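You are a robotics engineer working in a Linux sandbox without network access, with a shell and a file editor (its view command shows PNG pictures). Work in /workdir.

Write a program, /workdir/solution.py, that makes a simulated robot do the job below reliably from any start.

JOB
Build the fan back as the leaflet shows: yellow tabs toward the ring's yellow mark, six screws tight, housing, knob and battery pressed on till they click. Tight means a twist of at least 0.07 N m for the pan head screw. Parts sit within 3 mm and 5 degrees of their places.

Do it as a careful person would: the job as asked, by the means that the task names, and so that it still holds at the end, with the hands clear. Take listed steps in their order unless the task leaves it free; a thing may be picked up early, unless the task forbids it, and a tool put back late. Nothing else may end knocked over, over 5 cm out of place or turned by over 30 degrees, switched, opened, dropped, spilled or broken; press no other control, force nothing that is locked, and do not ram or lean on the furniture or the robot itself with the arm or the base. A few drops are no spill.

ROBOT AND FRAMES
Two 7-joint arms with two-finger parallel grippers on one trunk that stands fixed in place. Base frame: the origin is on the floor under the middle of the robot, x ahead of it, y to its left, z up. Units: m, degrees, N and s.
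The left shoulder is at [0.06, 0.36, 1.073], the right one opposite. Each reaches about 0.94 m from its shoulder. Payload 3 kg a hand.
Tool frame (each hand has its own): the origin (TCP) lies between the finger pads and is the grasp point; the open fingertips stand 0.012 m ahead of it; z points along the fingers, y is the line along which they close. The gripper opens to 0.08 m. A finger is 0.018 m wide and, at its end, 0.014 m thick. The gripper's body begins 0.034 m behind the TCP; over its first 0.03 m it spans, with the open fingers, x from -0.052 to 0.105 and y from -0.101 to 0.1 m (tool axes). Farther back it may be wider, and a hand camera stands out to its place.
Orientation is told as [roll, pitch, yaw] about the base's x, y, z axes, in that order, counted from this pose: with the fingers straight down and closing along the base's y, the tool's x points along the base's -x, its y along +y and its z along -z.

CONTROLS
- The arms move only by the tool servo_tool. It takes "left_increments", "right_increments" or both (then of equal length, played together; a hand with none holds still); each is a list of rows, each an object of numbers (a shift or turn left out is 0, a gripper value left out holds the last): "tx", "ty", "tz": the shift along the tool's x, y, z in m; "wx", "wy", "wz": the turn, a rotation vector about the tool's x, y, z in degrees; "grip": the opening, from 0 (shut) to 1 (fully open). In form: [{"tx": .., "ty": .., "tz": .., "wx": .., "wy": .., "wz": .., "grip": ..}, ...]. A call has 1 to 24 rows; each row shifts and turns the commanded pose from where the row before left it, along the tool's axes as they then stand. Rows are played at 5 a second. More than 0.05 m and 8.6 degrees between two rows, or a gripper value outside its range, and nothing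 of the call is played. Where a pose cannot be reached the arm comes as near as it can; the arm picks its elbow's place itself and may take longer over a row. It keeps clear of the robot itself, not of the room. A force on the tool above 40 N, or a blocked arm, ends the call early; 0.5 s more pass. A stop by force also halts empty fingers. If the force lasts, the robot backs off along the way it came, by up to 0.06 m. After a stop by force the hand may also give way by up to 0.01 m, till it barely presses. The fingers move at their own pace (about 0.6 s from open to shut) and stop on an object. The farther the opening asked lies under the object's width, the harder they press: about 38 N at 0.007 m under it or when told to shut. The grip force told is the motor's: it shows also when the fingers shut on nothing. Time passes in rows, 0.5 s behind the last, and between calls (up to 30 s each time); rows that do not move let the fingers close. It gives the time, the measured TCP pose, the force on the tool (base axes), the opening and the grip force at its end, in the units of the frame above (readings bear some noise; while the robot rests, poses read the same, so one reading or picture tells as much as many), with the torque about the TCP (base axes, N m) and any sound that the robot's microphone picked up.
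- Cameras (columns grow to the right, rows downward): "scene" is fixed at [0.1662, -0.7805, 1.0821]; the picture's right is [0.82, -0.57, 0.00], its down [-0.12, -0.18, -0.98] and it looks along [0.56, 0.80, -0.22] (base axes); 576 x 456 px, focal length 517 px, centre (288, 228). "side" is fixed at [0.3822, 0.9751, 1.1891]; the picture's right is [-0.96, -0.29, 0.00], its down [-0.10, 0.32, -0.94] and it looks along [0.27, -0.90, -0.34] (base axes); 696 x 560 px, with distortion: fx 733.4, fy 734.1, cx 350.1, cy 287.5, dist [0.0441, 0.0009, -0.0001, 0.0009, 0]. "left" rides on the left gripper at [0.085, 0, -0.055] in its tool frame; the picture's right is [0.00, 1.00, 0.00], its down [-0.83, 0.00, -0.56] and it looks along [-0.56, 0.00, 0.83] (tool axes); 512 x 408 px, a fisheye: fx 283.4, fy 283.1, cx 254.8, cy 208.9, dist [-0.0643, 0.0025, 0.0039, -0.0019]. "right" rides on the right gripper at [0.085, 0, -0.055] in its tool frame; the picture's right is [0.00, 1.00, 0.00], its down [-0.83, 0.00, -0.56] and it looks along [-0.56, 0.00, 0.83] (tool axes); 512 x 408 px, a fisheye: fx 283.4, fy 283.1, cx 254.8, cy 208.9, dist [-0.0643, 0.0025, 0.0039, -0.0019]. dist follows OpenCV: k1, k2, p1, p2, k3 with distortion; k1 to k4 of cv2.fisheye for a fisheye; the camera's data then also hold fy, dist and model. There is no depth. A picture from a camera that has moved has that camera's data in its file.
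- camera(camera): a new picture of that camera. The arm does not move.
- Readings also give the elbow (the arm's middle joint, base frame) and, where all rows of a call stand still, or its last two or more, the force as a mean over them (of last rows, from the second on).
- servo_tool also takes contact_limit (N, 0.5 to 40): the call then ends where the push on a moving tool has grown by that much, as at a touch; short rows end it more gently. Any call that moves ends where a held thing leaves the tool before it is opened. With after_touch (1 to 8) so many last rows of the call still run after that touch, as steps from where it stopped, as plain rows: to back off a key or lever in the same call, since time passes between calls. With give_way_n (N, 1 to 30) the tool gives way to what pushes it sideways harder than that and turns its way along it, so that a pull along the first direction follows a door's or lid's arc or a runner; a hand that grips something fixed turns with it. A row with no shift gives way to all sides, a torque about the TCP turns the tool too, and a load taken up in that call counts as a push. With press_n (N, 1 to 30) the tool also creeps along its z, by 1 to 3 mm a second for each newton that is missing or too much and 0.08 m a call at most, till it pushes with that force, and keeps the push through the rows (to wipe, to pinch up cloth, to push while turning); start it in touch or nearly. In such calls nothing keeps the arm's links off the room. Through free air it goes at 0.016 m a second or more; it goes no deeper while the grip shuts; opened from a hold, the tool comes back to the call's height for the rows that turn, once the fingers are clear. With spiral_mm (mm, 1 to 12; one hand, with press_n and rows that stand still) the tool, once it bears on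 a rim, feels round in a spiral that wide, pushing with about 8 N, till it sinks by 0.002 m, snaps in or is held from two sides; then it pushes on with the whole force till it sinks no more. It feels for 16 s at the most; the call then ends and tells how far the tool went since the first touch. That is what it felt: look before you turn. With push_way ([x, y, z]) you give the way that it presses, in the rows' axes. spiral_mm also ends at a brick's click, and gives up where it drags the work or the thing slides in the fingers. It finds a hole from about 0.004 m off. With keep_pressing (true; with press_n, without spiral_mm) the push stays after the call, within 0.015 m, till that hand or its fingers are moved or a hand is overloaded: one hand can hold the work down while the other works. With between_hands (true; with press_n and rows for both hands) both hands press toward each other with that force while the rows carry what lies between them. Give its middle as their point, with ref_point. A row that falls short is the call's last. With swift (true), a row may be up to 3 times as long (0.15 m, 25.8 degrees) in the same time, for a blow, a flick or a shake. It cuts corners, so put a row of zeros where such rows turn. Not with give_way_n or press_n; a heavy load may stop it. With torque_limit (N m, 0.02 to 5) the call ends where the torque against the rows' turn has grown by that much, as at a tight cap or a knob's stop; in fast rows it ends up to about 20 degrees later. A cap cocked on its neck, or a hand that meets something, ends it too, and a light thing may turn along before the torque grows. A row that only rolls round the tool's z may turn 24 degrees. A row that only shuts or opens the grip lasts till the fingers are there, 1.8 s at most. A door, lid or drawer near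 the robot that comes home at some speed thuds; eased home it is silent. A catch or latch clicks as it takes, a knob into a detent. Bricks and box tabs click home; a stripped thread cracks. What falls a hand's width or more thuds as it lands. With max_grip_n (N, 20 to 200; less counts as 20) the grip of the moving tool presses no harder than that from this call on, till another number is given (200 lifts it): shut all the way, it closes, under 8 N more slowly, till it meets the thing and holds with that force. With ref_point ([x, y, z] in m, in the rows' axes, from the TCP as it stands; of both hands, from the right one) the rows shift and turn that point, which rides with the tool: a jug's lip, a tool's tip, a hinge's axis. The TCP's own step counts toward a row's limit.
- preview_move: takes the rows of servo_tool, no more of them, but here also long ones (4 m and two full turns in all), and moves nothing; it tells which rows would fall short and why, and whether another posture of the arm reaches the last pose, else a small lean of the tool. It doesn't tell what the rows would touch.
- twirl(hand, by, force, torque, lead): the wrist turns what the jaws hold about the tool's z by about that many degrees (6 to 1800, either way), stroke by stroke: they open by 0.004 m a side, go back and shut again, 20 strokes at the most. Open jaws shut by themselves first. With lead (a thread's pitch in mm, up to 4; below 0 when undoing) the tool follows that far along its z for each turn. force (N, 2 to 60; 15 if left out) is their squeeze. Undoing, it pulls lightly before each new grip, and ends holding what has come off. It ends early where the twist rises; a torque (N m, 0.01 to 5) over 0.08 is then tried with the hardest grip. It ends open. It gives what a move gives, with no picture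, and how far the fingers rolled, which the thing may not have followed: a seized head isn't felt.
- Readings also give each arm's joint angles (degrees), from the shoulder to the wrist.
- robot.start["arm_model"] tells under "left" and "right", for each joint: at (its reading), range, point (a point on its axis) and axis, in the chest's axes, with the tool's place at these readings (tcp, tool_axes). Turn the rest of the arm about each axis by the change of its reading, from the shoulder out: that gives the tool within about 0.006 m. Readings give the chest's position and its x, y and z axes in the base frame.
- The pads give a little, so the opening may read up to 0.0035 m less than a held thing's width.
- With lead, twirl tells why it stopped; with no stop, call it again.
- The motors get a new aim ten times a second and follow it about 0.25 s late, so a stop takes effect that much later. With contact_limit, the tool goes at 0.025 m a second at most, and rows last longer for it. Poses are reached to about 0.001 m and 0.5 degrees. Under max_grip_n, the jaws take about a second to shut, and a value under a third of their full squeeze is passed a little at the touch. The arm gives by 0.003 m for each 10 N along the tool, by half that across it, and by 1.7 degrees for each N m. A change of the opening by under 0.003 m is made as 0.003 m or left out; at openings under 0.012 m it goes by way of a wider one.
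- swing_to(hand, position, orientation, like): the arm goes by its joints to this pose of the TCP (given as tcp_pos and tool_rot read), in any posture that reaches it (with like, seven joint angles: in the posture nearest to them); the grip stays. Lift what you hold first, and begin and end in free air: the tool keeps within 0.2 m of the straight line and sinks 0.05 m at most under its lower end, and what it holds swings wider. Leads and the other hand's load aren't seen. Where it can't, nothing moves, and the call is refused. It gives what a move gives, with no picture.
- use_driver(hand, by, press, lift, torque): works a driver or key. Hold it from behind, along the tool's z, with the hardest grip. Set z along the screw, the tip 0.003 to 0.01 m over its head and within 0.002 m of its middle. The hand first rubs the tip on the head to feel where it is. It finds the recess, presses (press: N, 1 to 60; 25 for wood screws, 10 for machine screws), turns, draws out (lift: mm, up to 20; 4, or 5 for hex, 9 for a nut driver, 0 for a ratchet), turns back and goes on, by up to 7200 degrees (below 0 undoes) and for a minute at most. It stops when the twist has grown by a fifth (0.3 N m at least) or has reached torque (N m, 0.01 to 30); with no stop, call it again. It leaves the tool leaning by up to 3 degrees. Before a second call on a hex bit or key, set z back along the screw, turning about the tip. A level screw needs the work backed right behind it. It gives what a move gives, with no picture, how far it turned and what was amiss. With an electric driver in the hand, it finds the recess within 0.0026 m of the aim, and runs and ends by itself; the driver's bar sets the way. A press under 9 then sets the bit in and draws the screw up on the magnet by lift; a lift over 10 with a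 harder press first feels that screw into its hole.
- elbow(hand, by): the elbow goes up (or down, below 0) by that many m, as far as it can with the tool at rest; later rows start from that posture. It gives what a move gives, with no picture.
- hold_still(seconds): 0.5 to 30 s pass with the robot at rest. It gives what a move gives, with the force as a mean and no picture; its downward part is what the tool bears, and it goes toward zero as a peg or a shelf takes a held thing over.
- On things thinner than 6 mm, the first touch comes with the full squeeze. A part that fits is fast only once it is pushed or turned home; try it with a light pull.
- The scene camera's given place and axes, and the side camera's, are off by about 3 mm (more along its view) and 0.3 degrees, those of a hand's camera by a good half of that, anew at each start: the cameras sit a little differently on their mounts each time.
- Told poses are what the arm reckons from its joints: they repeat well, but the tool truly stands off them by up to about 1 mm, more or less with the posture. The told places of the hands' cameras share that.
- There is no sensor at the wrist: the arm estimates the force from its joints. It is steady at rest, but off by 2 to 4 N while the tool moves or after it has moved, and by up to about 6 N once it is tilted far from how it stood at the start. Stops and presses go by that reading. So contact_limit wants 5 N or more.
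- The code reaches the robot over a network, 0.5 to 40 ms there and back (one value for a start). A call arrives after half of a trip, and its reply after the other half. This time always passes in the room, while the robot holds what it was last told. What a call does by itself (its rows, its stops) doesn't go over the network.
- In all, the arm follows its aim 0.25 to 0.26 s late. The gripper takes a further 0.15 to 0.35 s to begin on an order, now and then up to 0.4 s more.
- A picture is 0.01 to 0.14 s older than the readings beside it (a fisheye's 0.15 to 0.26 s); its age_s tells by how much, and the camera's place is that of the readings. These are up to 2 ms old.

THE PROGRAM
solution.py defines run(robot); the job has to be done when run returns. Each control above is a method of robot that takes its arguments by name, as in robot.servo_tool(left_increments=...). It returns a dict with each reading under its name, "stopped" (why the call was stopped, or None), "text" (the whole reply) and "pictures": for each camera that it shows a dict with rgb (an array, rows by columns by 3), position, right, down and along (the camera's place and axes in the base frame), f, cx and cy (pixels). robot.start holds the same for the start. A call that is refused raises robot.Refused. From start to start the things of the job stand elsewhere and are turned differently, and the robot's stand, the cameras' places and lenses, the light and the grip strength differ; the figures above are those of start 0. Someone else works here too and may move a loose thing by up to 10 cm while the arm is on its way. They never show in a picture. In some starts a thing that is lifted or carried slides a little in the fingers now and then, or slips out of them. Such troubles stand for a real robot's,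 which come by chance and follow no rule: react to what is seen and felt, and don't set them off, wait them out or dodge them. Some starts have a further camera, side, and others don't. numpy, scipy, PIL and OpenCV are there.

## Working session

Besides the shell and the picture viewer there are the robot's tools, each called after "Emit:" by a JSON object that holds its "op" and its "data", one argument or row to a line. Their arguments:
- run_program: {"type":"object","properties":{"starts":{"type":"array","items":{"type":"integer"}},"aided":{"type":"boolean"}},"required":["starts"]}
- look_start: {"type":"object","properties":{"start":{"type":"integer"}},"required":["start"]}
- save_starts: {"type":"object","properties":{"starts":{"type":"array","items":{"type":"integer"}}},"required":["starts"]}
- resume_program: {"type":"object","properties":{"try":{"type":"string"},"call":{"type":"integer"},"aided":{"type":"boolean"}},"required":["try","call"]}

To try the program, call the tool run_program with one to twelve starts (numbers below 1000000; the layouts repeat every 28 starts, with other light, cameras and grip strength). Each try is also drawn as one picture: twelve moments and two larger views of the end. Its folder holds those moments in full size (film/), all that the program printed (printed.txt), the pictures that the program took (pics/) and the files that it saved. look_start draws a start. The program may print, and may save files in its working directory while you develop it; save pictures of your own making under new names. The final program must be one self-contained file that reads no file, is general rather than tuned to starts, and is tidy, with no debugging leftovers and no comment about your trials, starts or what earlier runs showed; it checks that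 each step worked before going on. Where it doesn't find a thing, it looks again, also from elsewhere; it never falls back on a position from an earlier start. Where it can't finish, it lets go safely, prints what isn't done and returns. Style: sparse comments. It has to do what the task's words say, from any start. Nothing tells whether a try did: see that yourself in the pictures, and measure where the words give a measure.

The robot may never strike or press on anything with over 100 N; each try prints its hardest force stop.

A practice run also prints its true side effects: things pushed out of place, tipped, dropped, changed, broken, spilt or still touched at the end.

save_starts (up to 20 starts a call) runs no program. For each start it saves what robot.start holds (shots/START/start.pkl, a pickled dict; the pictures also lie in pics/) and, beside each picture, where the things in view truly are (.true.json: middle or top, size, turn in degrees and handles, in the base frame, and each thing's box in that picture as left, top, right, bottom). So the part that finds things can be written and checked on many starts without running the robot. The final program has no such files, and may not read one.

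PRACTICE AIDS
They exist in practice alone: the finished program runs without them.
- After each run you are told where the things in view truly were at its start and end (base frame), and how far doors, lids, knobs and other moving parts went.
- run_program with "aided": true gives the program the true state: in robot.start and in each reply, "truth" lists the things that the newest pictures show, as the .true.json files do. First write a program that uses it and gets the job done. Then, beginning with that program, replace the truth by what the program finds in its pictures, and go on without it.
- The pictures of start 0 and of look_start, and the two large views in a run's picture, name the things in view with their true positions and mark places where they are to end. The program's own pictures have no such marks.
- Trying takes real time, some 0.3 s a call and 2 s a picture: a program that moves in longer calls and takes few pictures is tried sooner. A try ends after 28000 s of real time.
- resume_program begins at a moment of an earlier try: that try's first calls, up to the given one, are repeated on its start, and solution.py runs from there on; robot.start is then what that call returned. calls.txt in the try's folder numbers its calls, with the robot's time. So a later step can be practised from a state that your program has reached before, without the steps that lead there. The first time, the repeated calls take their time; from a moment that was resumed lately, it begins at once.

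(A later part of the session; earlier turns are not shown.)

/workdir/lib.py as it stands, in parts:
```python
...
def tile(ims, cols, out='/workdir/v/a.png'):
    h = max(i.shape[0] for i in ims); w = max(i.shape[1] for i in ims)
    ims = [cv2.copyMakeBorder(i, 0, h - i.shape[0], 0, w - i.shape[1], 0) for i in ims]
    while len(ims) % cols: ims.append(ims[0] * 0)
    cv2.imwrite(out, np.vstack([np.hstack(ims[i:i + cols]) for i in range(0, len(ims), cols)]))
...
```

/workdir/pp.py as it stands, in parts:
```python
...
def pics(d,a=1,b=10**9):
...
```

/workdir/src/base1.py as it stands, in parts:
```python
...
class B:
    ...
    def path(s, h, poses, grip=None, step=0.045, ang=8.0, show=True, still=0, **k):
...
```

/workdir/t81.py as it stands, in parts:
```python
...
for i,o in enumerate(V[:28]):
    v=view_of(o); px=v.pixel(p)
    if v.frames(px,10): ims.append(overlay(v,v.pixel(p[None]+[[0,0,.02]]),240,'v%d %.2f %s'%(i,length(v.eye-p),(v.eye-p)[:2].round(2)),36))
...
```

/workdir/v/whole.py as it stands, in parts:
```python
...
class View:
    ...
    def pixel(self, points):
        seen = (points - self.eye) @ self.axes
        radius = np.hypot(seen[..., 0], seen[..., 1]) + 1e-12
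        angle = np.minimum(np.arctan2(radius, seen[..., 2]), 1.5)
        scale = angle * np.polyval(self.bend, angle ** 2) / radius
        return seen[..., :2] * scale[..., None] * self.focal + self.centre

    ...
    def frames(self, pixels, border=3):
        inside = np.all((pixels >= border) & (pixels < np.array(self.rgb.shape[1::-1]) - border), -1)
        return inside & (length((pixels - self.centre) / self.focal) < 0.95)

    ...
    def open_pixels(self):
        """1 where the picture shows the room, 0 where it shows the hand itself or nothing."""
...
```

Emit:
{"op": "run_program", "data": {
  "starts": [425,426,427,428,431,432,433,434,435,437,438,441]
}}

```text
start 425: the program ran to its end; ended at 1500 s after 1146 calls; force stops 0; side effects: none; picture: runs/063_start425/film.png
truly, at the start (base frame, m): domed wire guard middle [0.585, 0.438, 0.787], turned -5.0 degrees; short carry handle middle [0.777, -0.109, 0.773], turned 94.0 degrees; pan head screw middle [0.648, -0.078, 0.754], turned 155.0 degrees; pan head screw middle [0.476, -0.127, 0.754], turned 88.0 degrees; pan head screw middle [0.803, -0.031, 0.754], turned 179.0 degrees; pan head screw middle [0.484, -0.225, 0.753], turned -101.0 degrees; pan head screw middle [0.637, -0.116, 0.754], turned 42.0 degrees; pan head screw middle [0.404, -0.137, 0.754], turned -2.0 degrees; control housing middle [0.622, -0.256, 0.766], turned -53.0 degrees; ribbed speed knob middle [0.48, -0.08, 0.758], turned -40.0 degrees; small battery middle [0.467, -0.322, 0.772], turned 112.0 degrees; electric cross screwdriver middle [0.729, -0.233, 0.909], turned -90.0 degrees; cross screwdriver middle [0.73, -0.316, 0.851], turned -90.0 degrees; way bar (green end pushed in: it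 drives in; red: o middle [0.724, -0.233, 0.858], slid to 0.005 (shut -0.005, open 0.005); electric cross screwdriver shaft middle [0.73, -0.233, 0.805], turned to -0.0 degrees (shut 0.0, open 360.0); rim ring middle [0.605, 0.1, 0.778], turned -90.0 degrees
truly, at the end (base frame, m): domed wire guard middle [0.607, 0.101, 0.822], turned -90.0 degrees; short carry handle middle [0.608, 0.182, 0.878], turned -90.0 degrees; pan head screw middle [0.699, 0.008, 0.788], turned -48.0 degrees; pan head screw middle [0.515, 0.009, 0.788], turned -35.0 degrees; pan head screw middle [0.653, 0.171, 0.853], turned -28.0 degrees; pan head screw middle [0.561, 0.171, 0.853], turned 104.0 degrees; pan head screw middle [0.699, 0.192, 0.788], turned 127.0 degrees; control housing middle [0.607, 0.088, 0.86], turned -90.0 degrees; ribbed speed knob middle [0.607, 0.125, 0.876], turned -17.0 degrees; small battery middle [0.607, 0.067, 0.889], turned -90.0 degrees
truly, parts that move: way bar (green end pushed in: it drives in; red: o slides from -5 (shut) to 5 (open) mm: 5 at the start, 5 to 5 on the way, 5 at the end; electric cross screwdriver shaft turns from 0 (shut) to 360 (open) degrees: -0 at the start, -15212.1 to -0 on the way, -15212.1 at the end
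seat_screw: stopped (left hand): the held thing left the tool; the commanded pose is now the measured one

start 426: the program ran to its end; ended at 2399 s after 1708 calls; force stops 0; side effects: none; picture: runs/063_start426/film.png
truly, at the start (base frame, m): domed wire guard middle [0.712, 0.454, 0.787], turned 65.0 degrees; short carry handle middle [0.788, -0.102, 0.773], turned -100.0 degrees; pan head screw middle [0.708, -0.372, 0.754], turned 128.0 degrees; pan head screw middle [0.577, -0.132, 0.754], turned -41.0 degrees; pan head screw middle [0.587, -0.247, 0.754], turned -123.0 degrees; pan head screw middle [0.757, -0.158, 0.754], turned 57.0 degrees; pan head screw middle [0.526, -0.021, 0.754], turned -65.0 degrees; pan head screw middle [0.66, -0.266, 0.754], turned -55.0 degrees; control housing middle [0.73, -0.268, 0.766], turned -90.0 degrees; ribbed speed knob middle [0.783, -0.248, 0.758], turned 83.0 degrees; small battery middle [0.59, -0.333, 0.772], turned -110.0 degrees; rim ring middle [0.705, 0.1, 0.778], turned -90.0 degrees; electric cross screwdriver middle [0.829, -0.233, 0.909], turned -90.0 degrees; cross screwdriver middle [0.83, -0.316, 0.851], turned -90.0 degrees; way bar (green end pushed in: it drives in; red: o middle [0.824, -0.233, 0.858], slid to 0.005 (shut -0.005, open 0.005)
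truly, at the end (base frame, m): domed wire guard middle [0.705, 0.1, 0.822], turned -90.0 degrees; short carry handle middle [0.706, 0.181, 0.878], turned -90.0 degrees; pan head screw middle [0.659, 0.17, 0.853], turned 159.0 degrees; pan head screw middle [0.613, 0.007, 0.788], turned -85.0 degrees; pan head screw middle [0.797, 0.191, 0.788], turned 142.0 degrees; pan head screw middle [0.751, 0.17, 0.853], turned -21.0 degrees; pan head screw middle [0.613, 0.191, 0.788], turned 99.0 degrees; control housing middle [0.705, 0.087, 0.86], turned -91.0 degrees; ribbed speed knob middle [0.705, 0.124, 0.876], turned 69.0 degrees; small battery middle [0.705, 0.066, 0.889], turned -90.0 degrees
truly, parts that move: way bar (green end pushed in: it drives in; red: o slides from -5 (shut) to 5 (open) mm: 5 at the start, 5 to 5 on the way, 5 at the end; electric cross screwdriver shaft turns from 0 (shut) to 360 (open) degrees: -0 at the start, -15143.5 to -0 on the way, -15143.5 at the end
stand_screw_ahead: stopped in row 19 (right hand): the held thing left the tool; the commanded pose is now the measured one
seat_screw: the screw is not where it should be
seat_screw: the screw is not where it should be
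seat_screw: the screw is not where it should be
seat_screw: the screw is not where it should be
seat_screw: the screw is not where it should be
mount: stopped (right hand): the held thing left the tool; the commanded pose is now the measured one
mount: stopped in row 1 (right hand): the held thing left the tool; the commanded pose is now the measured one
mount: stopped in row 7 (right hand): the held thing left the tool; the commanded pose is now the measured one

start 427: the program ran to its end; ended at 2357 s after 1646 calls; force stops 0; side effects: none; picture: runs/063_start427/film.png
truly, at the start (base frame, m): domed wire guard middle [0.781, 0.436, 0.787], turned 113.0 degrees; short carry handle middle [0.905, -0.11, 0.773], turned -105.0 degrees; pan head screw middle [0.606, -0.133, 0.754], turned -161.0 degrees; pan head screw middle [0.657, -0.244, 0.754], turned 77.0 degrees; pan head screw middle [0.651, -0.192, 0.754], turned -147.0 degrees; pan head screw middle [0.697, -0.13, 0.754], turned -110.0 degrees; pan head screw middle [0.614, 0.032, 0.753], turned -158.0 degrees; pan head screw middle [0.828, -0.314, 0.754], turned -95.0 degrees; control housing middle [0.737, -0.242, 0.766], turned 178.0 degrees; ribbed speed knob middle [0.642, -0.092, 0.758], turned 35.0 degrees; small battery middle [0.734, -0.343, 0.772], turned -119.0 degrees; rim ring middle [0.805, 0.1, 0.778], turned -90.0 degrees; electric cross screwdriver middle [0.929, -0.233, 0.909], turned -90.0 degrees; way bar (green end pushed in: it drives in; red: o middle [0.924, -0.233, 0.858], slid to 0.005 (shut -0.005, open 0.005); cross screwdriver middle [0.93, -0.316, 0.851], turned -90.0 degrees
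truly, at the end (base frame, m): domed wire guard middle [0.803, 0.1, 0.822], turned -90.0 degrees; short carry handle middle [0.804, 0.181, 0.878], turned -90.0 degrees; pan head screw middle [0.711, 0.008, 0.788], turned 163.0 degrees; pan head screw middle [0.711, 0.192, 0.788], turned -80.0 degrees; pan head screw middle [0.895, 0.192, 0.788], turned -50.0 degrees; pan head screw middle [0.895, 0.008, 0.788], turned 74.0 degrees; pan head screw middle [0.757, 0.17, 0.853], turned 73.0 degrees; pan head screw middle [0.849, 0.17, 0.853], turned -123.0 degrees; control housing middle [0.804, 0.087, 0.86], turned -89.0 degrees; ribbed speed knob middle [0.803, 0.124, 0.876], turned -76.0 degrees; small battery middle [0.804, 0.066, 0.889], turned -90.0 degrees
truly, parts that move: way bar (green end pushed in: it drives in; red: o slides from -5 (shut) to 5 (open) mm: 5 at the start, 5 to 5 on the way, 5 at the end; electric cross screwdriver shaft turns from 0 (shut) to 360 (open) degrees: -0 at the start, -15386.8 to -0 on the way, -15386.8 at the end
stand_screw_ahead: stopped (right hand): the held thing left the tool; the commanded pose is now the measured one
stand_screw_ahead: the grasp on the screw failed
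mount: stopped (right hand): the held thing left the tool; the commanded pose is now the measured one
mount: stopped (right hand): the held thing left the tool; the commanded pose is now the measured one

start 428: the program ran to its end; ended at 1824 s after 1134 calls; force stops 0; side effects: none; picture: runs/063_start428/film.png
truly, at the start (base frame, m): domed wire guard middle [0.468, 0.426, 0.787], turned 30.0 degrees; short carry handle middle [0.537, -0.15, 0.773], turned -95.0 degrees; pan head screw middle [0.335, -0.185, 0.754], turned 144.0 degrees; pan head screw middle [0.33, -0.309, 0.754], turned 111.0 degrees; pan head screw middle [0.355, -0.242, 0.754], turned -63.0 degrees; pan head screw middle [0.305, -0.347, 0.754], turned -70.0 degrees; pan head screw middle [0.639, -0.206, 0.754], turned -153.0 degrees; pan head screw middle [0.305, -0.418, 0.754], turned 75.0 degrees; control housing middle [0.474, -0.326, 0.766], turned -83.0 degrees; ribbed speed knob middle [0.273, -0.146, 0.758], turned 27.0 degrees; small battery middle [0.389, -0.326, 0.772], turned -90.0 degrees; cross screwdriver middle [0.58, -0.366, 0.851], turned -90.0 degrees; electric cross screwdriver middle [0.579, -0.283, 0.909], turned -90.0 degrees; way bar (green end pushed in: it drives in; red: o middle [0.574, -0.283, 0.858], slid to 0.005 (shut -0.005, open 0.005); electric cross screwdriver shaft middle [0.58, -0.283, 0.805], turned to -0.0 degrees (shut 0.0, open 360.0); rim ring middle [0.455, 0.05, 0.778], turned -90.0 degrees
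truly, at the end (base frame, m): domed wire guard middle [0.455, 0.05, 0.822], turned -90.0 degrees; short carry handle middle [0.456, 0.131, 0.878], turned -90.0 degrees; pan head screw middle [0.409, 0.12, 0.853], turned 151.0 degrees; pan head screw middle [0.364, -0.042, 0.788], turned 175.0 degrees; pan head screw middle [0.548, 0.142, 0.788], turned -155.0 degrees; pan head screw middle [0.548, -0.042, 0.788], turned 152.0 degrees; pan head screw middle [0.501, 0.12, 0.853], turned 141.0 degrees; pan head screw middle [0.364, 0.142, 0.788], turned -161.0 degrees; control housing middle [0.456, 0.037, 0.86], turned -89.0 degrees; ribbed speed knob middle [0.455, 0.074, 0.876], turned -60.0 degrees; small battery middle [0.456, 0.016, 0.889], turned -89.0 degrees; cross screwdriver middle [0.58, -0.366, 0.851], turned -90.0 degrees
truly, parts that move: way bar (green end pushed in: it drives in; red: o slides from -5 (shut) to 5 (open) mm: 5 at the start, 5 to 5 on the way, 5 at the end; electric cross screwdriver shaft turns from 0 (shut) to 360 (open) degrees: -0 at the start, -15295.6 to -0 on the way, -15295.6 at the end
stand_screw_ahead: the grasp on the screw failed

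start 431: the program ran to its end; ended at 1525 s after 1108 calls; force stops 0; side effects: none; picture: runs/063_start431/film.png
truly, at the start (base frame, m): domed wire guard middle [0.689, 0.54, 0.787], turned -43.0 degrees; short carry handle middle [0.765, -0.076, 0.773], turned -93.0 degrees; pan head screw middle [0.465, -0.039, 0.754], turned 10.0 degrees; pan head screw middle [0.558, -0.13, 0.754], turned -160.0 degrees; pan head screw middle [0.55, -0.092, 0.754], turned 9.0 degrees; pan head screw middle [0.662, -0.16, 0.754], turned 174.0 degrees; pan head screw middle [0.607, -0.19, 0.754], turned 80.0 degrees; control housing middle [0.692, -0.251, 0.766], turned -98.0 degrees; ribbed speed knob middle [0.69, -0.354, 0.758], turned -128.0 degrees; small battery middle [0.514, -0.209, 0.772], turned -24.0 degrees; rim ring middle [0.655, 0.15, 0.778], turned -90.0 degrees; electric cross screwdriver middle [0.779, -0.183, 0.909], turned -90.0 degrees; cross screwdriver middle [0.78, -0.266, 0.851], turned -90.0 degrees; way bar (green end pushed in: it drives in; red: o middle [0.774, -0.183, 0.858], slid to 0.005 (shut -0.005, open 0.005); electric cross screwdriver shaft middle [0.78, -0.183, 0.805], turned to -0.0 degrees (shut 0.0, open 360.0)
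truly, at the end (base frame, m): domed wire guard middle [0.656, 0.15, 0.822], turned -90.0 degrees; short carry handle middle [0.657, 0.231, 0.878], turned -90.0 degrees; pan head screw middle [0.702, 0.22, 0.853], turned 130.0 degrees; pan head screw middle [0.747, 0.059, 0.788], turned 46.0 degrees; pan head screw middle [0.564, 0.243, 0.788], turned -96.0 degrees; pan head screw middle [0.61, 0.22, 0.853], turned 14.0 degrees; pan head screw middle [0.564, 0.059, 0.788], turned -38.0 degrees; pan head screw middle [0.748, 0.243, 0.788], turned -153.0 degrees; control housing middle [0.656, 0.137, 0.86], turned -90.0 degrees; ribbed speed knob middle [0.656, 0.174, 0.876], turned -39.0 degrees; small battery middle [0.656, 0.116, 0.889], turned -90.0 degrees
truly, parts that move: way bar (green end pushed in: it drives in; red: o slides from -5 (shut) to 5 (open) mm: 5 at the start, 5 to 5 on the way, 5 at the end; electric cross screwdriver shaft turns from 0 (shut) to 360 (open) degrees: -0 at the start, -15109.1 to -0 on the way, -15109.1 at the end
stand_screw_ahead: the grasp on the screw failed

start 432: the program ran to its end; ended at 1720 s after 1183 calls; force stops 1, the hardest at 40 N; side effects: none; picture: runs/063_start432/film.png
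truly, at the start (base frame, m): domed wire guard middle [0.794, 0.41, 0.787], turned 3.0 degrees; short carry handle middle [0.633, -0.417, 0.773], turned 139.0 degrees; pan head screw middle [0.565, -0.161, 0.754], turned 175.0 degrees; pan head screw middle [0.781, -0.294, 0.754], turned -55.0 degrees; pan head screw middle [0.896, -0.177, 0.754], turned 57.0 degrees; pan head screw middle [0.615, -0.155, 0.754], turned -38.0 degrees; pan head screw middle [0.798, -0.33, 0.754], turned -75.0 degrees; pan head screw middle [0.742, -0.315, 0.754], turned 123.0 degrees; control housing middle [0.775, -0.435, 0.766], turned 98.0 degrees; ribbed speed knob middle [0.66, -0.159, 0.758], turned 125.0 degrees; small battery middle [0.617, -0.27, 0.772], turned -115.0 degrees; rim ring middle [0.755, 0.05, 0.778], turned -90.0 degrees
truly, at the end (base frame, m): domed wire guard middle [0.756, 0.05, 0.822], turned -90.0 degrees; short carry handle middle [0.758, 0.131, 0.878], turned -90.0 degrees; pan head screw middle [0.849, 0.142, 0.788], turned -3.0 degrees; pan head screw middle [0.664, -0.041, 0.788], turned -8.0 degrees; pan head screw middle [0.711, 0.12, 0.853], turned 91.0 degrees; pan head screw middle [0.803, 0.12, 0.853], turned -153.0 degrees; pan head screw middle [0.848, -0.042, 0.788], turned 41.0 degrees; control housing middle [0.757, 0.037, 0.86], turned -90.0 degrees; ribbed speed knob middle [0.756, 0.074, 0.876], turned -179.0 degrees; small battery middle [0.757, 0.016, 0.889], turned -90.0 degrees
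truly, parts that move: way bar (green end pushed in: it drives in; red: o slides from -5 (shut) to 5 (open) mm: 5 at the start, 5 to 5 on the way, 5 at the end; electric cross screwdriver shaft turns from 0 (shut) to 360 (open) degrees: -0 at the start, -15211.8 to -0 on the way, -15211.8 at the end

start 433: the program ran to its end; ended at 2018 s after 1382 calls; force stops 0; side effects: none; picture: runs/063_start433/film.png
truly, at the start (base frame, m): domed wire guard middle [0.799, 0.456, 0.787], turned -74.0 degrees; short carry handle middle [0.892, -0.088, 0.773], turned 78.0 degrees; pan head screw middle [0.605, -0.087, 0.754], turned 9.0 degrees; pan head screw middle [0.584, -0.173, 0.754], turned -95.0 degrees; pan head screw middle [0.643, -0.113, 0.754], turned -123.0 degrees; pan head screw middle [0.586, -0.254, 0.754], turned 122.0 degrees; control housing middle [0.771, -0.273, 0.766], turned -95.0 degrees; ribbed speed knob middle [0.671, -0.208, 0.758], turned -102.0 degrees; small battery middle [0.647, -0.405, 0.772], turned 100.0 degrees; rim ring middle [0.755, 0.1, 0.778], turned -90.0 degrees; electric cross screwdriver middle [0.879, -0.233, 0.909], turned -90.0 degrees; way bar (green end pushed in: it drives in; red: o middle [0.874, -0.233, 0.858], slid to 0.005 (shut -0.005, open 0.005); cross screwdriver middle [0.88, -0.316, 0.851], turned -90.0 degrees
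truly, at the end (base frame, m): domed wire guard middle [0.756, 0.1, 0.822], turned -90.0 degrees; short carry handle middle [0.757, 0.181, 0.878], turned -90.0 degrees; pan head screw middle [0.848, 0.191, 0.788], turned 42.0 degrees; pan head screw middle [0.665, 0.191, 0.788], turned -167.0 degrees; pan head screw middle [0.664, 0.008, 0.788], turned -52.0 degrees; pan head screw middle [0.802, 0.17, 0.853], turned -61.0 degrees; control housing middle [0.756, 0.087, 0.86], turned -90.0 degrees; ribbed speed knob middle [0.756, 0.124, 0.876], turned -50.0 degrees; small battery middle [0.756, 0.066, 0.889], turned -91.0 degrees
truly, parts that move: way bar (green end pushed in: it drives in; red: o slides from -5 (shut) to 5 (open) mm: 5 at the start, 5 to 5 on the way, 5 at the end; electric cross screwdriver shaft turns from 0 (shut) to 360 (open) degrees: -0 at the start, -15382.9 to -0 on the way, -15382.9 at the end
stand_screw_ahead: stopped (left hand): the held thing left the tool; the commanded pose is now the measured one
seat_screw: the screw does not go into its place
mount: stopped in row 4 (right hand): the held thing left the tool; the commanded pose is now the measured one

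start 434: the program ran to its end; ended at 1452 s after 1074 calls; force stops 0; side effects: none; picture: runs/063_start434/film.png
truly, at the start (base frame, m): domed wire guard middle [0.577, 0.42, 0.787], turned -63.0 degrees; short carry handle middle [0.661, -0.182, 0.773], turned -90.0 degrees; pan head screw middle [0.587, -0.124, 0.753], turned -90.0 degrees; pan head screw middle [0.478, -0.25, 0.754], turned -74.0 degrees; pan head screw middle [0.49, -0.334, 0.754], turned 119.0 degrees; pan head screw middle [0.681, -0.131, 0.754], turned -102.0 degrees; pan head screw middle [0.383, -0.125, 0.754], turned 175.0 degrees; pan head screw middle [0.398, -0.174, 0.754], turned -139.0 degrees; control housing middle [0.576, -0.352, 0.766], turned 93.0 degrees; ribbed speed knob middle [0.596, -0.236, 0.758], turned -60.0 degrees; small battery middle [0.408, -0.265, 0.772], turned -163.0 degrees; electric cross screwdriver middle [0.679, -0.283, 0.909], turned -90.0 degrees; cross screwdriver middle [0.68, -0.366, 0.851], turned -90.0 degrees; way bar (green end pushed in: it drives in; red: o middle [0.674, -0.283, 0.858], slid to 0.005 (shut -0.005, open 0.005); rim ring middle [0.555, 0.05, 0.778], turned -90.0 degrees; electric cross screwdriver shaft middle [0.68, -0.283, 0.805], turned to -0.0 degrees (shut 0.0, open 360.0)
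truly, at the end (base frame, m): domed wire guard middle [0.557, 0.049, 0.822], turned -90.0 degrees; short carry handle middle [0.557, 0.13, 0.878], turned -90.0 degrees; pan head screw middle [0.649, 0.141, 0.788], turned 139.0 degrees; pan head screw middle [0.649, -0.043, 0.788], turned 139.0 degrees; pan head screw middle [0.603, 0.119, 0.853], turned -86.0 degrees; pan head screw middle [0.465, -0.043, 0.788], turned -25.0 degrees; pan head screw middle [0.465, 0.141, 0.788], turned 106.0 degrees; pan head screw middle [0.511, 0.119, 0.853], turned -84.0 degrees; control housing middle [0.557, 0.036, 0.86], turned -90.0 degrees; ribbed speed knob middle [0.557, 0.073, 0.876], turned -161.0 degrees; small battery middle [0.557, 0.015, 0.889], turned -90.0 degrees
truly, parts that move: way bar (green end pushed in: it drives in; red: o slides from -5 (shut) to 5 (open) mm: 5 at the start, 5 to 5 on the way, 5 at the end; electric cross screwdriver shaft turns from 0 (shut) to 360 (open) degrees: -0 at the start, -15303.8 to -0 on the way, -15303.8 at the end
stand_screw_ahead: stopped (left hand): the held thing left the tool; the commanded pose is now the measured one

start 435: the program ran to its end; ended at 1480 s after 1078 calls; force stops 0; side effects: none; picture: runs/063_start435/film.png
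truly, at the start (base frame, m): domed wire guard middle [0.602, 0.585, 0.787], turned 15.0 degrees; short carry handle middle [0.654, -0.015, 0.773], turned 163.0 degrees; pan head screw middle [0.613, -0.306, 0.754], turned -154.0 degrees; pan head screw middle [0.794, 0.032, 0.754], turned 163.0 degrees; pan head screw middle [0.439, -0.228, 0.754], turned -53.0 degrees; pan head screw middle [0.518, -0.207, 0.754], turned -20.0 degrees; pan head screw middle [0.722, 0.008, 0.754], turned -18.0 degrees; pan head screw middle [0.594, -0.275, 0.754], turned 33.0 degrees; control housing middle [0.608, -0.179, 0.766], turned -89.0 degrees; ribbed speed knob middle [0.505, 0.01, 0.758], turned 78.0 degrees; small battery middle [0.483, -0.09, 0.772], turned -46.0 degrees; electric cross screwdriver middle [0.729, -0.133, 0.909], turned -90.0 degrees; rim ring middle [0.605, 0.2, 0.778], turned -90.0 degrees; cross screwdriver middle [0.73, -0.216, 0.851], turned -90.0 degrees; way bar (green end pushed in: it drives in; red: o middle [0.724, -0.133, 0.858], slid to 0.005 (shut -0.005, open 0.005); electric cross screwdriver shaft middle [0.73, -0.133, 0.805], turned to -0.0 degrees (shut 0.0, open 360.0)
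truly, at the end (base frame, m): domed wire guard middle [0.606, 0.2, 0.822], turned -90.0 degrees; short carry handle middle [0.606, 0.282, 0.878], turned -90.0 degrees; pan head screw middle [0.652, 0.27, 0.853], turned 28.0 degrees; pan head screw middle [0.514, 0.292, 0.788], turned 147.0 degrees; pan head screw middle [0.56, 0.27, 0.853], turned -50.0 degrees; pan head screw middle [0.698, 0.292, 0.788], turned -52.0 degrees; control housing middle [0.606, 0.187, 0.86], turned -90.0 degrees; ribbed speed knob middle [0.605, 0.224, 0.876], turned 108.0 degrees; small battery middle [0.606, 0.166, 0.889], turned -89.0 degrees
truly, parts that move: way bar (green end pushed in: it drives in; red: o slides from -5 (shut) to 5 (open) mm: 5 at the start, 5 to 5 on the way, 5 at the end; electric cross screwdriver shaft turns from 0 (shut) to 360 (open) degrees: -0 at the start, -15121.6 to -0 on the way, -15121.6 at the end
stand_screw_ahead: stopped in row 4 (left hand): the held thing left the tool; the commanded pose is now the measured one

start 437: the program ran to its end; ended at 1596 s after 1169 calls; force stops 0; side effects: none; picture: runs/063_start437/film.png
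truly, at the start (base frame, m): domed wire guard middle [0.524, 0.419, 0.787], turned 9.0 degrees; short carry handle middle [0.63, -0.156, 0.773], turned -131.0 degrees; pan head screw middle [0.601, -0.239, 0.754], turned 30.0 degrees; pan head screw middle [0.488, -0.253, 0.754], turned -35.0 degrees; pan head screw middle [0.461, -0.345, 0.754], turned -92.0 degrees; pan head screw middle [0.74, -0.038, 0.753], turned 5.0 degrees; pan head screw middle [0.728, -0.139, 0.754], turned -19.0 degrees; pan head screw middle [0.398, -0.287, 0.753], turned -108.0 degrees; control housing middle [0.566, -0.35, 0.766], turned -106.0 degrees; ribbed speed knob middle [0.373, -0.328, 0.758], turned 162.0 degrees; small battery middle [0.439, -0.162, 0.772], turned 81.0 degrees; rim ring middle [0.555, 0.05, 0.778], turned -90.0 degrees; electric cross screwdriver middle [0.679, -0.283, 0.909], turned -90.0 degrees; cross screwdriver middle [0.68, -0.366, 0.851], turned -90.0 degrees; leaflet middle [0.888, -0.017, 0.883], turned -86.0 degrees; way bar (green end pushed in: it drives in; red: o middle [0.674, -0.283, 0.858], slid to 0.005 (shut -0.005, open 0.005)
truly, at the end (base frame, m): domed wire guard middle [0.555, 0.049, 0.822], turned -90.0 degrees; short carry handle middle [0.556, 0.13, 0.878], turned -90.0 degrees; pan head screw middle [0.647, 0.141, 0.788], turned -44.0 degrees; pan head screw middle [0.463, -0.043, 0.788], turned -39.0 degrees; pan head screw middle [0.509, 0.119, 0.853], turned -11.0 degrees; pan head screw middle [0.463, 0.141, 0.788], turned 125.0 degrees; pan head screw middle [0.601, 0.119, 0.853], turned 24.0 degrees; pan head screw middle [0.647, -0.043, 0.788], turned -26.0 degrees; control housing middle [0.555, 0.036, 0.86],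 turned -90.0 degrees; ribbed speed knob middle [0.555, 0.073, 0.876], turned 67.0 degrees; small battery middle [0.555, 0.015, 0.889], turned -91.0 degrees
truly, parts that move: way bar (green end pushed in: it drives in; red: o slides from -5 (shut) to 5 (open) mm: 5 at the start, 5 to 5 on the way, 5 at the end; electric cross screwdriver shaft turns from 0 (shut) to 360 (open) degrees: -0 at the start, -15215.9 to -0 on the way, -15215.9 at the end
stand_screw_ahead: stopped in row 8 (right hand): the held thing left the tool; the commanded pose is now the measured one
mount: the grasp on the guard failed

start 438: the program ran to its end; ended at 1364 s after 1017 calls; force stops 0; side effects: none; picture: runs/063_start438/film.png
truly, at the start (base frame, m): domed wire guard middle [0.702, 0.404, 0.787], turned 163.0 degrees; short carry handle middle [0.736, -0.223, 0.773], turned -86.0 degrees; pan head screw middle [0.504, -0.2, 0.754], turned -70.0 degrees; pan head screw middle [0.481, -0.333, 0.754], turned 48.0 degrees; pan head screw middle [0.464, -0.19, 0.754], turned -79.0 degrees; pan head screw middle [0.846, -0.167, 0.754], turned -165.0 degrees; pan head screw middle [0.508, -0.294, 0.753], turned -160.0 degrees; pan head screw middle [0.471, -0.295, 0.754], turned -125.0 degrees; control housing middle [0.66, -0.402, 0.766], turned -85.0 degrees; ribbed speed knob middle [0.856, -0.059, 0.758], turned -166.0 degrees; small battery middle [0.57, -0.388, 0.772], turned 151.0 degrees; electric cross screwdriver middle [0.779, -0.333, 0.909], turned -90.0 degrees; rim ring middle [0.655, 0.0, 0.778], turned -90.0 degrees; cross screwdriver middle [0.78, -0.416, 0.851], turned -90.0 degrees; way bar (green end pushed in: it drives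 in; red: o middle [0.774, -0.333, 0.858], slid to 0.005 (shut -0.005, open 0.005); electric cross screwdriver shaft middle [0.78, -0.333, 0.805], turned to -0.0 degrees (shut 0.0, open 360.0)
truly, at the end (base frame, m): domed wire guard middle [0.656, 0.001, 0.822], turned -90.0 degrees; short carry handle middle [0.658, 0.082, 0.878], turned -91.0 degrees; pan head screw middle [0.748, 0.092, 0.788], turned -165.0 degrees; pan head screw middle [0.564, -0.091, 0.788], turned -132.0 degrees; pan head screw middle [0.564, 0.092, 0.788], turned 105.0 degrees; pan head screw middle [0.748, -0.091, 0.788], turned -119.0 degrees; pan head screw middle [0.611, 0.071, 0.853], turned -50.0 degrees; pan head screw middle [0.703, 0.071, 0.853], turned -40.0 degrees; control housing middle [0.656, -0.012, 0.86], turned -91.0 degrees; ribbed speed knob middle [0.657, 0.025, 0.876], turned -19.0 degrees; small battery middle [0.656, -0.033, 0.889], turned -91.0 degrees
truly, parts that move: way bar (green end pushed in: it drives in; red: o slides from -5 (shut) to 5 (open) mm: 5 at the start, 5 to 5 on the way, 5 at the end; electric cross screwdriver shaft turns from 0 (shut) to 360 (open) degrees: -0 at the start, -15313.8 to -0 on the way, -15313.8 at the end

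start 441: the program ran to its end; ended at 2039 s after 1307 calls; force stops 0; side effects: none; picture: runs/063_start441/film.png
truly, at the start (base frame, m): domed wire guard middle [0.644, 0.405, 0.787], turned 2.0 degrees; short carry handle middle [0.685, -0.124, 0.773], turned -84.0 degrees; pan head screw middle [0.485, -0.121, 0.754], turned -177.0 degrees; pan head screw middle [0.436, -0.244, 0.754], turned 49.0 degrees; pan head screw middle [0.662, -0.173, 0.754], turned -20.0 degrees; pan head screw middle [0.507, -0.16, 0.754], turned -160.0 degrees; pan head screw middle [0.455, -0.063, 0.759], turned -144.0 degrees; pan head screw middle [0.769, -0.142, 0.754], turned -138.0 degrees; control housing middle [0.626, -0.308, 0.766], turned -104.0 degrees; ribbed speed knob middle [0.505, -0.203, 0.758], turned -30.0 degrees; small battery middle [0.502, -0.327, 0.772], turned 70.0 degrees; cross screwdriver middle [0.73, -0.316, 0.851], turned -90.0 degrees; electric cross screwdriver middle [0.729, -0.233, 0.909], turned -90.0 degrees; rim ring middle [0.605, 0.1, 0.778], turned -90.0 degrees; way bar (green end pushed in: it drives in; red: o middle [0.724, -0.233, 0.858], slid to 0.005 (shut -0.005, open 0.005); electric cross screwdriver shaft middle [0.73, -0.233, 0.805], turned to -0.0 degrees (shut 0.0, open 360.0)
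truly, at the end (base frame, m): domed wire guard middle [0.607, 0.1, 0.822], turned -90.0 degrees; short carry handle middle [0.608, 0.181, 0.878], turned -90.0 degrees; pan head screw middle [0.699, 0.008, 0.788], turned -172.0 degrees; pan head screw middle [0.699, 0.192, 0.788], turned 76.0 degrees; pan head screw middle [0.515, 0.192, 0.788], turned 37.0 degrees; pan head screw middle [0.561, 0.17, 0.853], turned 61.0 degrees; pan head screw middle [0.515, 0.008, 0.788], turned -109.0 degrees; control housing middle [0.607, 0.087, 0.86], turned -91.0 degrees; ribbed speed knob middle [0.608, 0.124, 0.876], turned 15.0 degrees; small battery middle [0.606, 0.066, 0.889], turned -92.0 degrees
truly, parts that move: way bar (green end pushed in: it drives in; red: o slides from -5 (shut) to 5 (open) mm: 5 at the start, 5 to 5 on the way, 5 at the end; electric cross screwdriver shaft turns from 0 (shut) to 360 (open) degrees: -0 at the start, -15702.1 to -0 on the way, -15702.1 at the end
stand_screw_ahead: the grasp on the screw failed
seat_screw: no grasp suits the screw
```

```bash
cd /workdir; ls runs/063_start433 runs/063_start433/film; ls runs/063_start433/pics | tail -8; cat pp.py; for r in 425 426 427 428 431 432 433 434 435 437 438 441; do echo -n "$r clicks: "; grep -c -i "click" runs/063_start$r/calls.txt; done; tail -5 runs/063_start433/calls.txt
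```

```text
runs/063_start433:
calls.txt
film
film.png
pics
printed.txt
solution.py

runs/063_start433/film:
00_0s.png
01_47s.png
02_109s.png
03_199s.png
04_306s.png
05_474s.png
06_688s.png
07_851s.png
08_1078s.png
09_1397s.png
10_1718s.png
11_2018s.png
965_right.json
965_right.png
971_right.json
971_right.png
985_right.json
985_right.png
988_right.json
988_right.png
# pp.py RUN from to [cols scale]: the pictures a final build took
from lib import *
import json,os
def pics(d,a=1,b=10**9):
    out=[]
    for f in glob.glob(f'/workdir/runs/{d}/pics/*.png'):
        n=int(os.path.basename(f).split('_')[0])
        if a<=n<=b and ('left' in f or 'right' in f):
            p=json.load(open(f[:-3]+'json')); p['rgb']=cv2.imread(f)[:,:,::-1]; v=View(p,.08,np.zeros(3)); v.n=n; v.side=f[:-4].split('_')[-1]; v.p=p; out.append(v)
    out.sort(key=lambda v:v.n)
    if b>14:
        sh={}
        for v in pics(d,1,14): sh.setdefault(v.side,v)
        sh={k:lens_shift(v) for k,v in sh.items()}
        for v in out: v.eye=apply(v.tool,LENS[:3,3]+sh[v.side])
    return out
if __name__=='__main__':
    ims=[]; s=float(sys.argv[5]) if len(sys.argv)>5 else .6
    for v in pics(sys.argv[1],int(sys.argv[2]),int(sys.argv[3])):
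        im=cv2.resize((255*(v.rgb[:,:,::-1]/255)**.75).astype(np.uint8),None,fx=s,fy=s,interpolation=cv2.INTER_AREA)
        cv2.putText(im,str(v.n),(3,14),0,.5,(255,0,255),1); ims.append(im)
    tile(ims,int(sys.argv[4]) if len(sys.argv)>4 else 4)
425 clicks: 0
426 clicks: 0
427 clicks: 0
428 clicks: 0
431 clicks: 0
432 clicks: 0
433 clicks: 0
434 clicks: 0
435 clicks: 0
437 clicks: 0
438 clicks: 0
441 clicks: 0
1378 2010.0 s servo_tool
1379 2012.3 s swing_to
1380 2013.9 s swing_to
1381 2016.0 s swing_to
1382 2018.0 s swing_to
```

View /workdir/runs/063_start433/film.png

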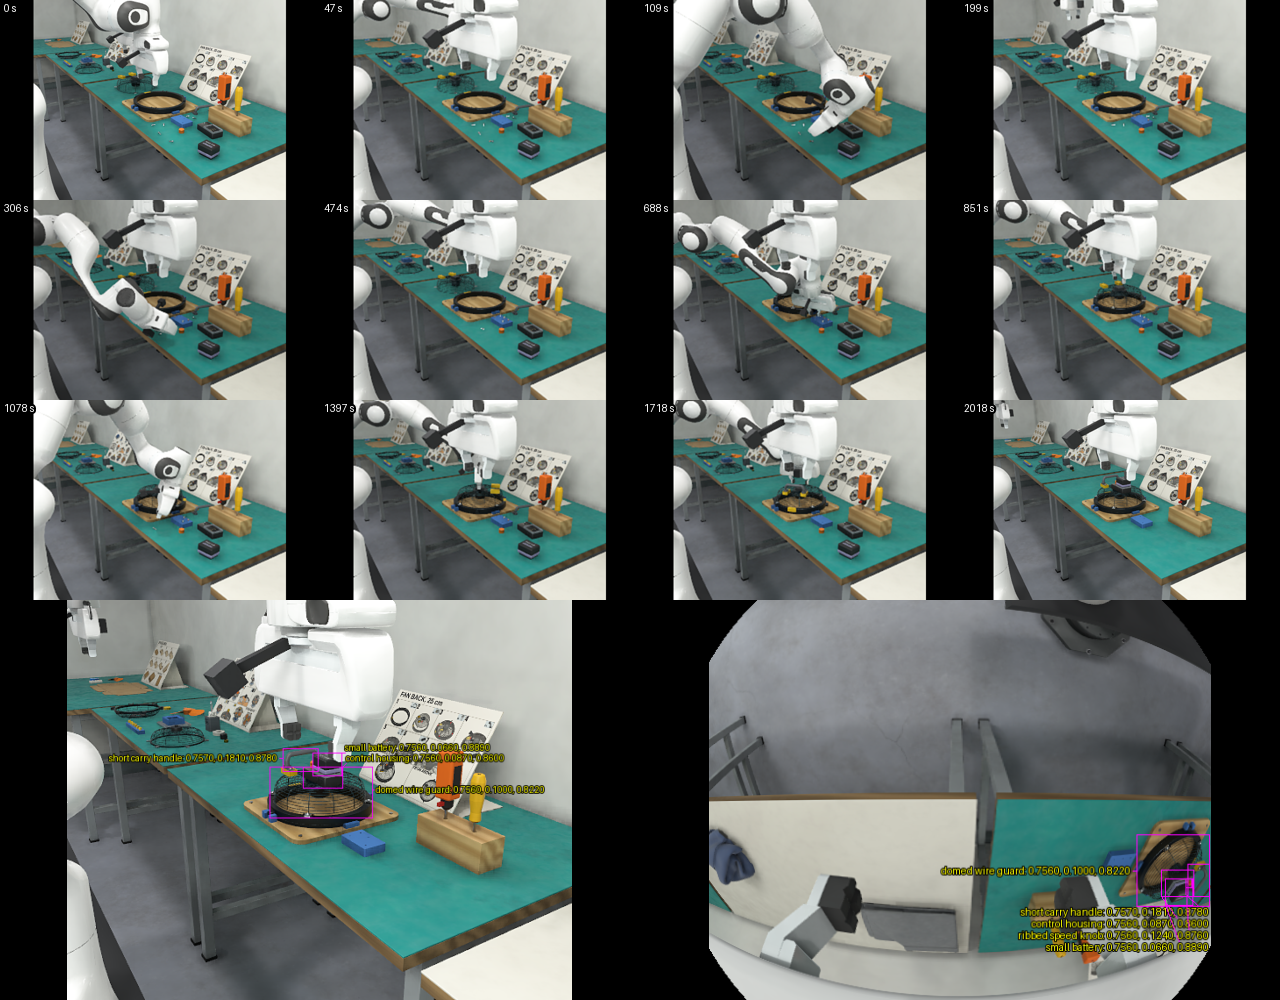

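```bash
cd /workdir && cat lib.py | head -60; cat > t90.py <<'EOF'
# t90.py RUN:x,y ...: crops of the six screw places in the last pictures of final-build runs
from pp import *
rows=[]
for a in sys.argv[1:]:
    d,xy=a.split(':'); x,y=map(float,xy.split(','))
    ns=sorted(int(os.path.basename(f).split('_')[0]) for f in glob.glob(f'/workdir/runs/{d}/pics/*.png'))
    vs=pics(d,ns[-16])
    pts=[(x+sx*.0919,y+sy*.0919,.795) for sx in(-1,1) for sy in(-1,1)]+[(x+s*.046,y+.07,.86) for s in(-1,1)]
    for p in pts:
        p=np.array(p); best=None
        for v in vs:
            px=v.project(p[None])[0] if not isinstance(v.project(p[None]),tuple) else v.project(p[None])[0][0]
            px=np.array(px).ravel()[:2]
            if not(25<px[0]<487 and 25<px[1]<215): continue
            ray=v.eye-p; dist=np.linalg.norm(ray); sc=dist*(1+1.5*(1-ray[2]/dist))
            if best is None or sc<best[0]: best=(sc,v,px,dist)
        if best is None: rows.append(np.zeros((150,150,3),np.uint8)); continue
        _,v,px,dist=best; r=int(max(10,.02*283/dist))
        im=cv2.getRectSubPix(np.ascontiguousarray(v.rgb[:,:,::-1]).astype(np.uint8),(2*r,2*r),tuple(map(float,px)))
        im=cv2.resize((255*(im/255)**.7).astype(np.uint8),(150,150),interpolation=cv2.INTER_CUBIC)
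        cv2.putText(im,f'{d[-3:]} {v.n}',(3,12),0,.4,(255,0,255),1); rows.append(im)
tile(rows,6)
EOF
export OMP_NUM_THREADS=1; (ulimit -v 3500000; timeout 300 python3 t90.py 063_start425:.607,.101 063_start426:.705,.1 063_start432:.756,.05 063_start433:.756,.1 063_start435:.606,.2 063_start441:.607,.1)
```

```text
import glob, pickle, time, sys
_src = ''.join(open(f).read() for f in sorted(glob.glob('/workdir/prog/[a-y]_*.py')))
open('/workdir/v/whole.py', 'w').write(_src)
exec(compile(_src, '/workdir/v/whole.py', 'exec'))
def view_of(o, side=None, shift=np.zeros(3)):
    side = side or [k for k in o['pictures']][0]
    v = View(o['pictures'][side], o.get('opening', .08), o.get('shift', shift[side] if isinstance(shift, dict) else shift)); v.side = side
    return v
NAMES = {'control housing': 'housing', 'domed wire guard': 'guard', 'electric cross screwdriver': 'driver', 'pan head screw': 'screw', 'ribbed speed knob': 'knob', 'short carry handle': 'handle', 'small battery': 'battery', 'rim ring': 'ring'}
def truths(P):
    d = {}
    for o in P:
        for t in o['truth']:
            if t['name'] in NAMES: d[(t['name'], tuple(t['centre']))] = t
    out = {}
    for t in d.values(): out.setdefault(NAMES[t['name']], []).append(t)
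    return out
SURVEYS = sorted(glob.glob('/workdir/runs/0[12][09]_*/survey.pkl'))
def tile(ims, cols, out='/workdir/v/a.png'):
    h = max(i.shape[0] for i in ims); w = max(i.shape[1] for i in ims)
    ims = [cv2.copyMakeBorder(i, 0, h - i.shape[0], 0, w - i.shape[1], 0) for i in ims]
    while len(ims) % cols: ims.append(ims[0] * 0)
    cv2.imwrite(out, np.vstack([np.hstack(ims[i:i + cols]) for i in range(0, len(ims), cols)]))
def overlay(v, px, size=380, label='', pad=12):
    lo, hi = px.min(0) - pad, px.max(0) + pad; c = (lo + hi) / 2; s = size / (hi - lo).max()
    M = np.array([[s, 0, size / 2 - s * c[0]], [0, s, size / 2 - s * c[1]]])
    im = cv2.warpAffine((255 * (v.rgb[:, :, ::-1] / 255) ** .75).astype(np.uint8), M, (size, size), flags=cv2.INTER_CUBIC)
    for p in (px - c) * s + size / 2: cv2.circle(im, (int(p[0] * 16), int(p[1] * 16)), 10, (0, 0, 255), -1, cv2.LINE_AA, 4)
    cv2.putText(im, label, (3, 14), 0, .45, (255, 0, 255), 1)
    return im
NOTES = []
def note(*a): NOTES.append(a)

exec(''.join(open('/workdir/prog/z_dev.py').read().split('def restore')[1].split('def note')[0].join(['def restore',''])))
def load_views(d):
    V=pickle.load(open(glob.glob(f'/workdir/runs/{d}/views.pkl')[-1],'rb'))
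    for v in V:
        for p in v['pictures'].values(): p['rgb']=cv2.imdecode(p['rgb'],1)
    sh=shifts(d.split('start')[1])
    for v in V: v['shift']=sh[list(v['pictures'])[0]]
    return V
@lru_cache
def shifts(n):
    for f in sorted(glob.glob(f'/workdir/runs/*_start{n}/log.txt')):
        if open(f).read(4000).count('find ring'):
            V=pickle.load(open(f.replace('log.txt','views.pkl'),'rb'))[:4]
            for v in V:
                for p in v['pictures'].values(): p['rgb']=cv2.imdecode(p['rgb'],1)
            return {list(v['pictures'])[0]:lens_shift(view_of({**v,'shift':np.zeros(3)})) for v in V}
def load_states(d): return pickle.load(open(sorted(glob.glob(f'/workdir/runs/{d}/states.pkl'))[-1],'rb'))
def job_of(s):
    import types
    J=Job(types.SimpleNamespace(start=s['start'])); restore(J,s); return J
def dec(v):
    v=dict(v); v['pictures']={k:{**p,'rgb':cv2.imdecode(p['rgb'],1)} for k,p in v['pictures'].items()}; return view_of(v)Traceback (most recent call last):
  File "/workdir/t90.py", line 12, in <module>
    px=v.project(p[None])[0] if not isinstance(v.project(p[None]),tuple) else v.project(p[None])[0][0]
                                               ^^^^^^^^^
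AttributeError: 'View' object has no attribute 'project'
```

```bash
cd /workdir && cat prog/b_view.py
```

```text
LENS = pose((0.085, 0, -0.055), turn((0, -34.22, 0)) @ turn((0, 0, 90)))


class View:
    """A picture from a hand's fisheye camera."""

    def __init__(self, picture, opening, lens_shift):
        self.rgb = np.ascontiguousarray(picture['rgb']).astype(np.float32)
        self.axes = Rotation.from_matrix(np.array([picture[k] for k in ('right', 'down', 'along')]).T).as_matrix()
        self.tool, self.opening = pose(picture['position'], self.axes) @ inverse(LENS), opening
        self.eye = apply(self.tool, LENS[:3, 3] + lens_shift)
        self.focal = np.array([picture['f'], picture['fy']])
        self.centre = np.array([picture['cx'], picture['cy']]) - 0.5
        self.bend = np.array([*picture['dist'][3::-1], 1.0])
        self.log = np.log(cv2.GaussianBlur(self.rgb, (0, 0), 0.7) + 14)
        self.daylight = np.median(self.log[-8:, 200:312])

    def pixel(self, points):
        seen = (points - self.eye) @ self.axes
        radius = np.hypot(seen[..., 0], seen[..., 1]) + 1e-12
        angle = np.minimum(np.arctan2(radius, seen[..., 2]), 1.5)
        scale = angle * np.polyval(self.bend, angle ** 2) / radius
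        return seen[..., :2] * scale[..., None] * self.focal + self.centre

    def ray(self, pixels):
        offset = (pixels - self.centre) / self.focal
        angle = radius = length(offset) + 1e-12
        for _ in range(8):
            angle = radius / np.polyval(self.bend, np.minimum(angle, 1.5) ** 2)
        across = offset * (np.sin(angle) / radius)[..., None]
        return np.concatenate([across, np.cos(angle)[..., None]], -1) @ self.axes.T

    def point(self, pixels, height):
        ray = self.ray(pixels)
        return self.eye + ray * ((height - self.eye[2]) / ray[..., 2])[..., None]

    def frames(self, pixels, border=3):
        inside = np.all((pixels >= border) & (pixels < np.array(self.rgb.shape[1::-1]) - border), -1)
        return inside & (length((pixels - self.centre) / self.focal) < 0.95)

    def blank(self, mask, corners):
        cv2.fillConvexPoly(mask, cv2.convexHull(self.pixel(corners).astype(np.int32)), 0)

    @cached_property
    def open_pixels(self):
        """1 where the picture shows the room, 0 where it shows the hand itself or nothing."""
        pixels = np.dstack(np.meshgrid(*map(np.arange, self.rgb.shape[1::-1])))
        mask = self.frames(pixels).astype(np.uint8)
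        mask[(self.ray(pixels) @ self.tool[:3, :3]) @ (0.36, 0, 0.93) < 0] = 0
        for solid in finger_solids(self.opening):
            self.blank(mask, apply(self.tool, solid.points))
        return cv2.erode(mask, np.ones((7, 7), np.uint8)).astype(np.float32)

    @cached_property
    def colours(self):
        red, blue = self.log[..., 0] - self.log[..., 1], self.log[..., 2] - self.log[..., 1]
        light = self.log.mean(2) - self.daylight
        tests = {'blue': (blue > 0.19) & (red < -0.15), 'mat': red < -0.36, 'orange': red > 0.33,
                 'yellow': blue < -0.66, 'wood': (blue < -0.2) & (red > 0), 'pale': light > -0.12, 'grey': red < 9}
        label = np.argmax(list(tests.values()), 0)
        return {name: (label == i) * self.open_pixels for i, name in enumerate(tests)}

    def sample(self, image, points):
        return cv2.remap(image, self.pixel(points).astype(np.float32), None, cv2.INTER_LINEAR)
```

```bash
cd /workdir && python3 - <<'EOF'
s=open('t90.py').read()
s=s.replace("px=v.project(p[None])[0] if not isinstance(v.project(p[None]),tuple) else v.project(p[None])[0][0]","px=v.pixel(p)")
s=s.replace("if not(25<px[0]<487 and 25<px[1]<215): continue","if not v.frames(px,20) or v.open_pixels[int(px[1]),int(px[0])]<1 or (v.opening and px[1]>230 and abs(px[0]-255)<150): continue")
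open('t90.py','w').write(s)
EOF
export OMP_NUM_THREADS=1; (ulimit -v 3500000; timeout 300 python3 t90.py 063_start425:.607,.101 063_start426:.705,.1 063_start432:.756,.05 063_start433:.756,.1 063_start435:.606,.2 063_start441:.607,.1)
```

```text
(no output)
```

View /workdir/v/a.png

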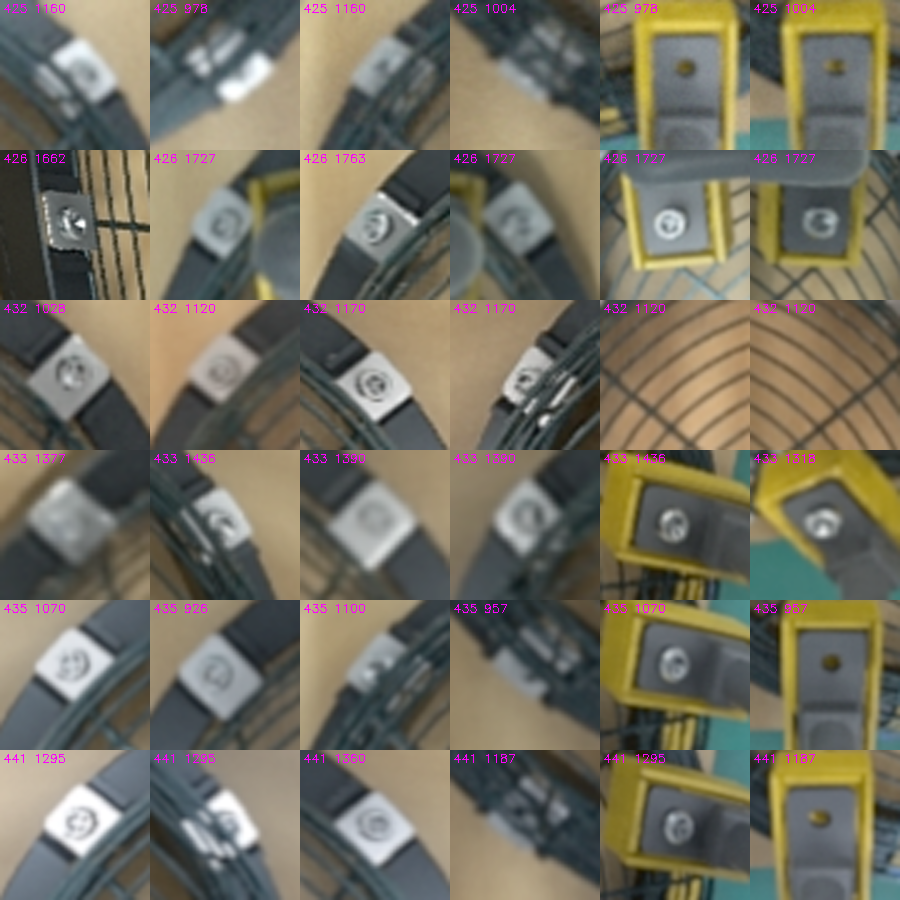

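```bash
cd /workdir && cat > t91.py <<'EOF'
# t91.py RUN:x,y,z ...: crops of a place in the last 8 pictures that frame it
from pp import *
rows=[]
for a in sys.argv[1:]:
    d,xyz=a.split(':'); p=np.array(list(map(float,xyz.split(','))))
    ns=sorted(int(os.path.basename(f).split('_')[0]) for f in glob.glob(f'/workdir/runs/{d}/pics/*.png'))
    row=[]
    for v in pics(d,ns[-30]):
        px=v.pixel(p)
        if not v.frames(px,10) or v.open_pixels[int(px[1]),int(px[0])]<1: continue
        dist=np.linalg.norm(v.eye-p); r=int(max(10,.02*283/dist))
        im=cv2.getRectSubPix(np.ascontiguousarray(v.rgb[:,:,::-1]).astype(np.uint8),(2*r,2*r),tuple(map(float,px)))
        im=cv2.resize((255*(im/255)**.7).astype(np.uint8),(110,110),interpolation=cv2.INTER_CUBIC)
        cv2.putText(im,f'{d[-3:]} {v.n}',(3,12),0,.4,(255,0,255),1); row.append(im)
    rows+=([np.zeros((110,110,3),np.uint8)]*11+row)[-11:]
tile(rows,11)
EOF
export OMP_NUM_THREADS=1; (ulimit -v 3500000; timeout 300 python3 t91.py 063_start425:.515,.193,.795 063_start432:.665,.142,.795 063_start433:.848,.008,.795 063_start435:.698,.108,.795 063_start441:.653,.17,.86)
```

```text
(no output)
```

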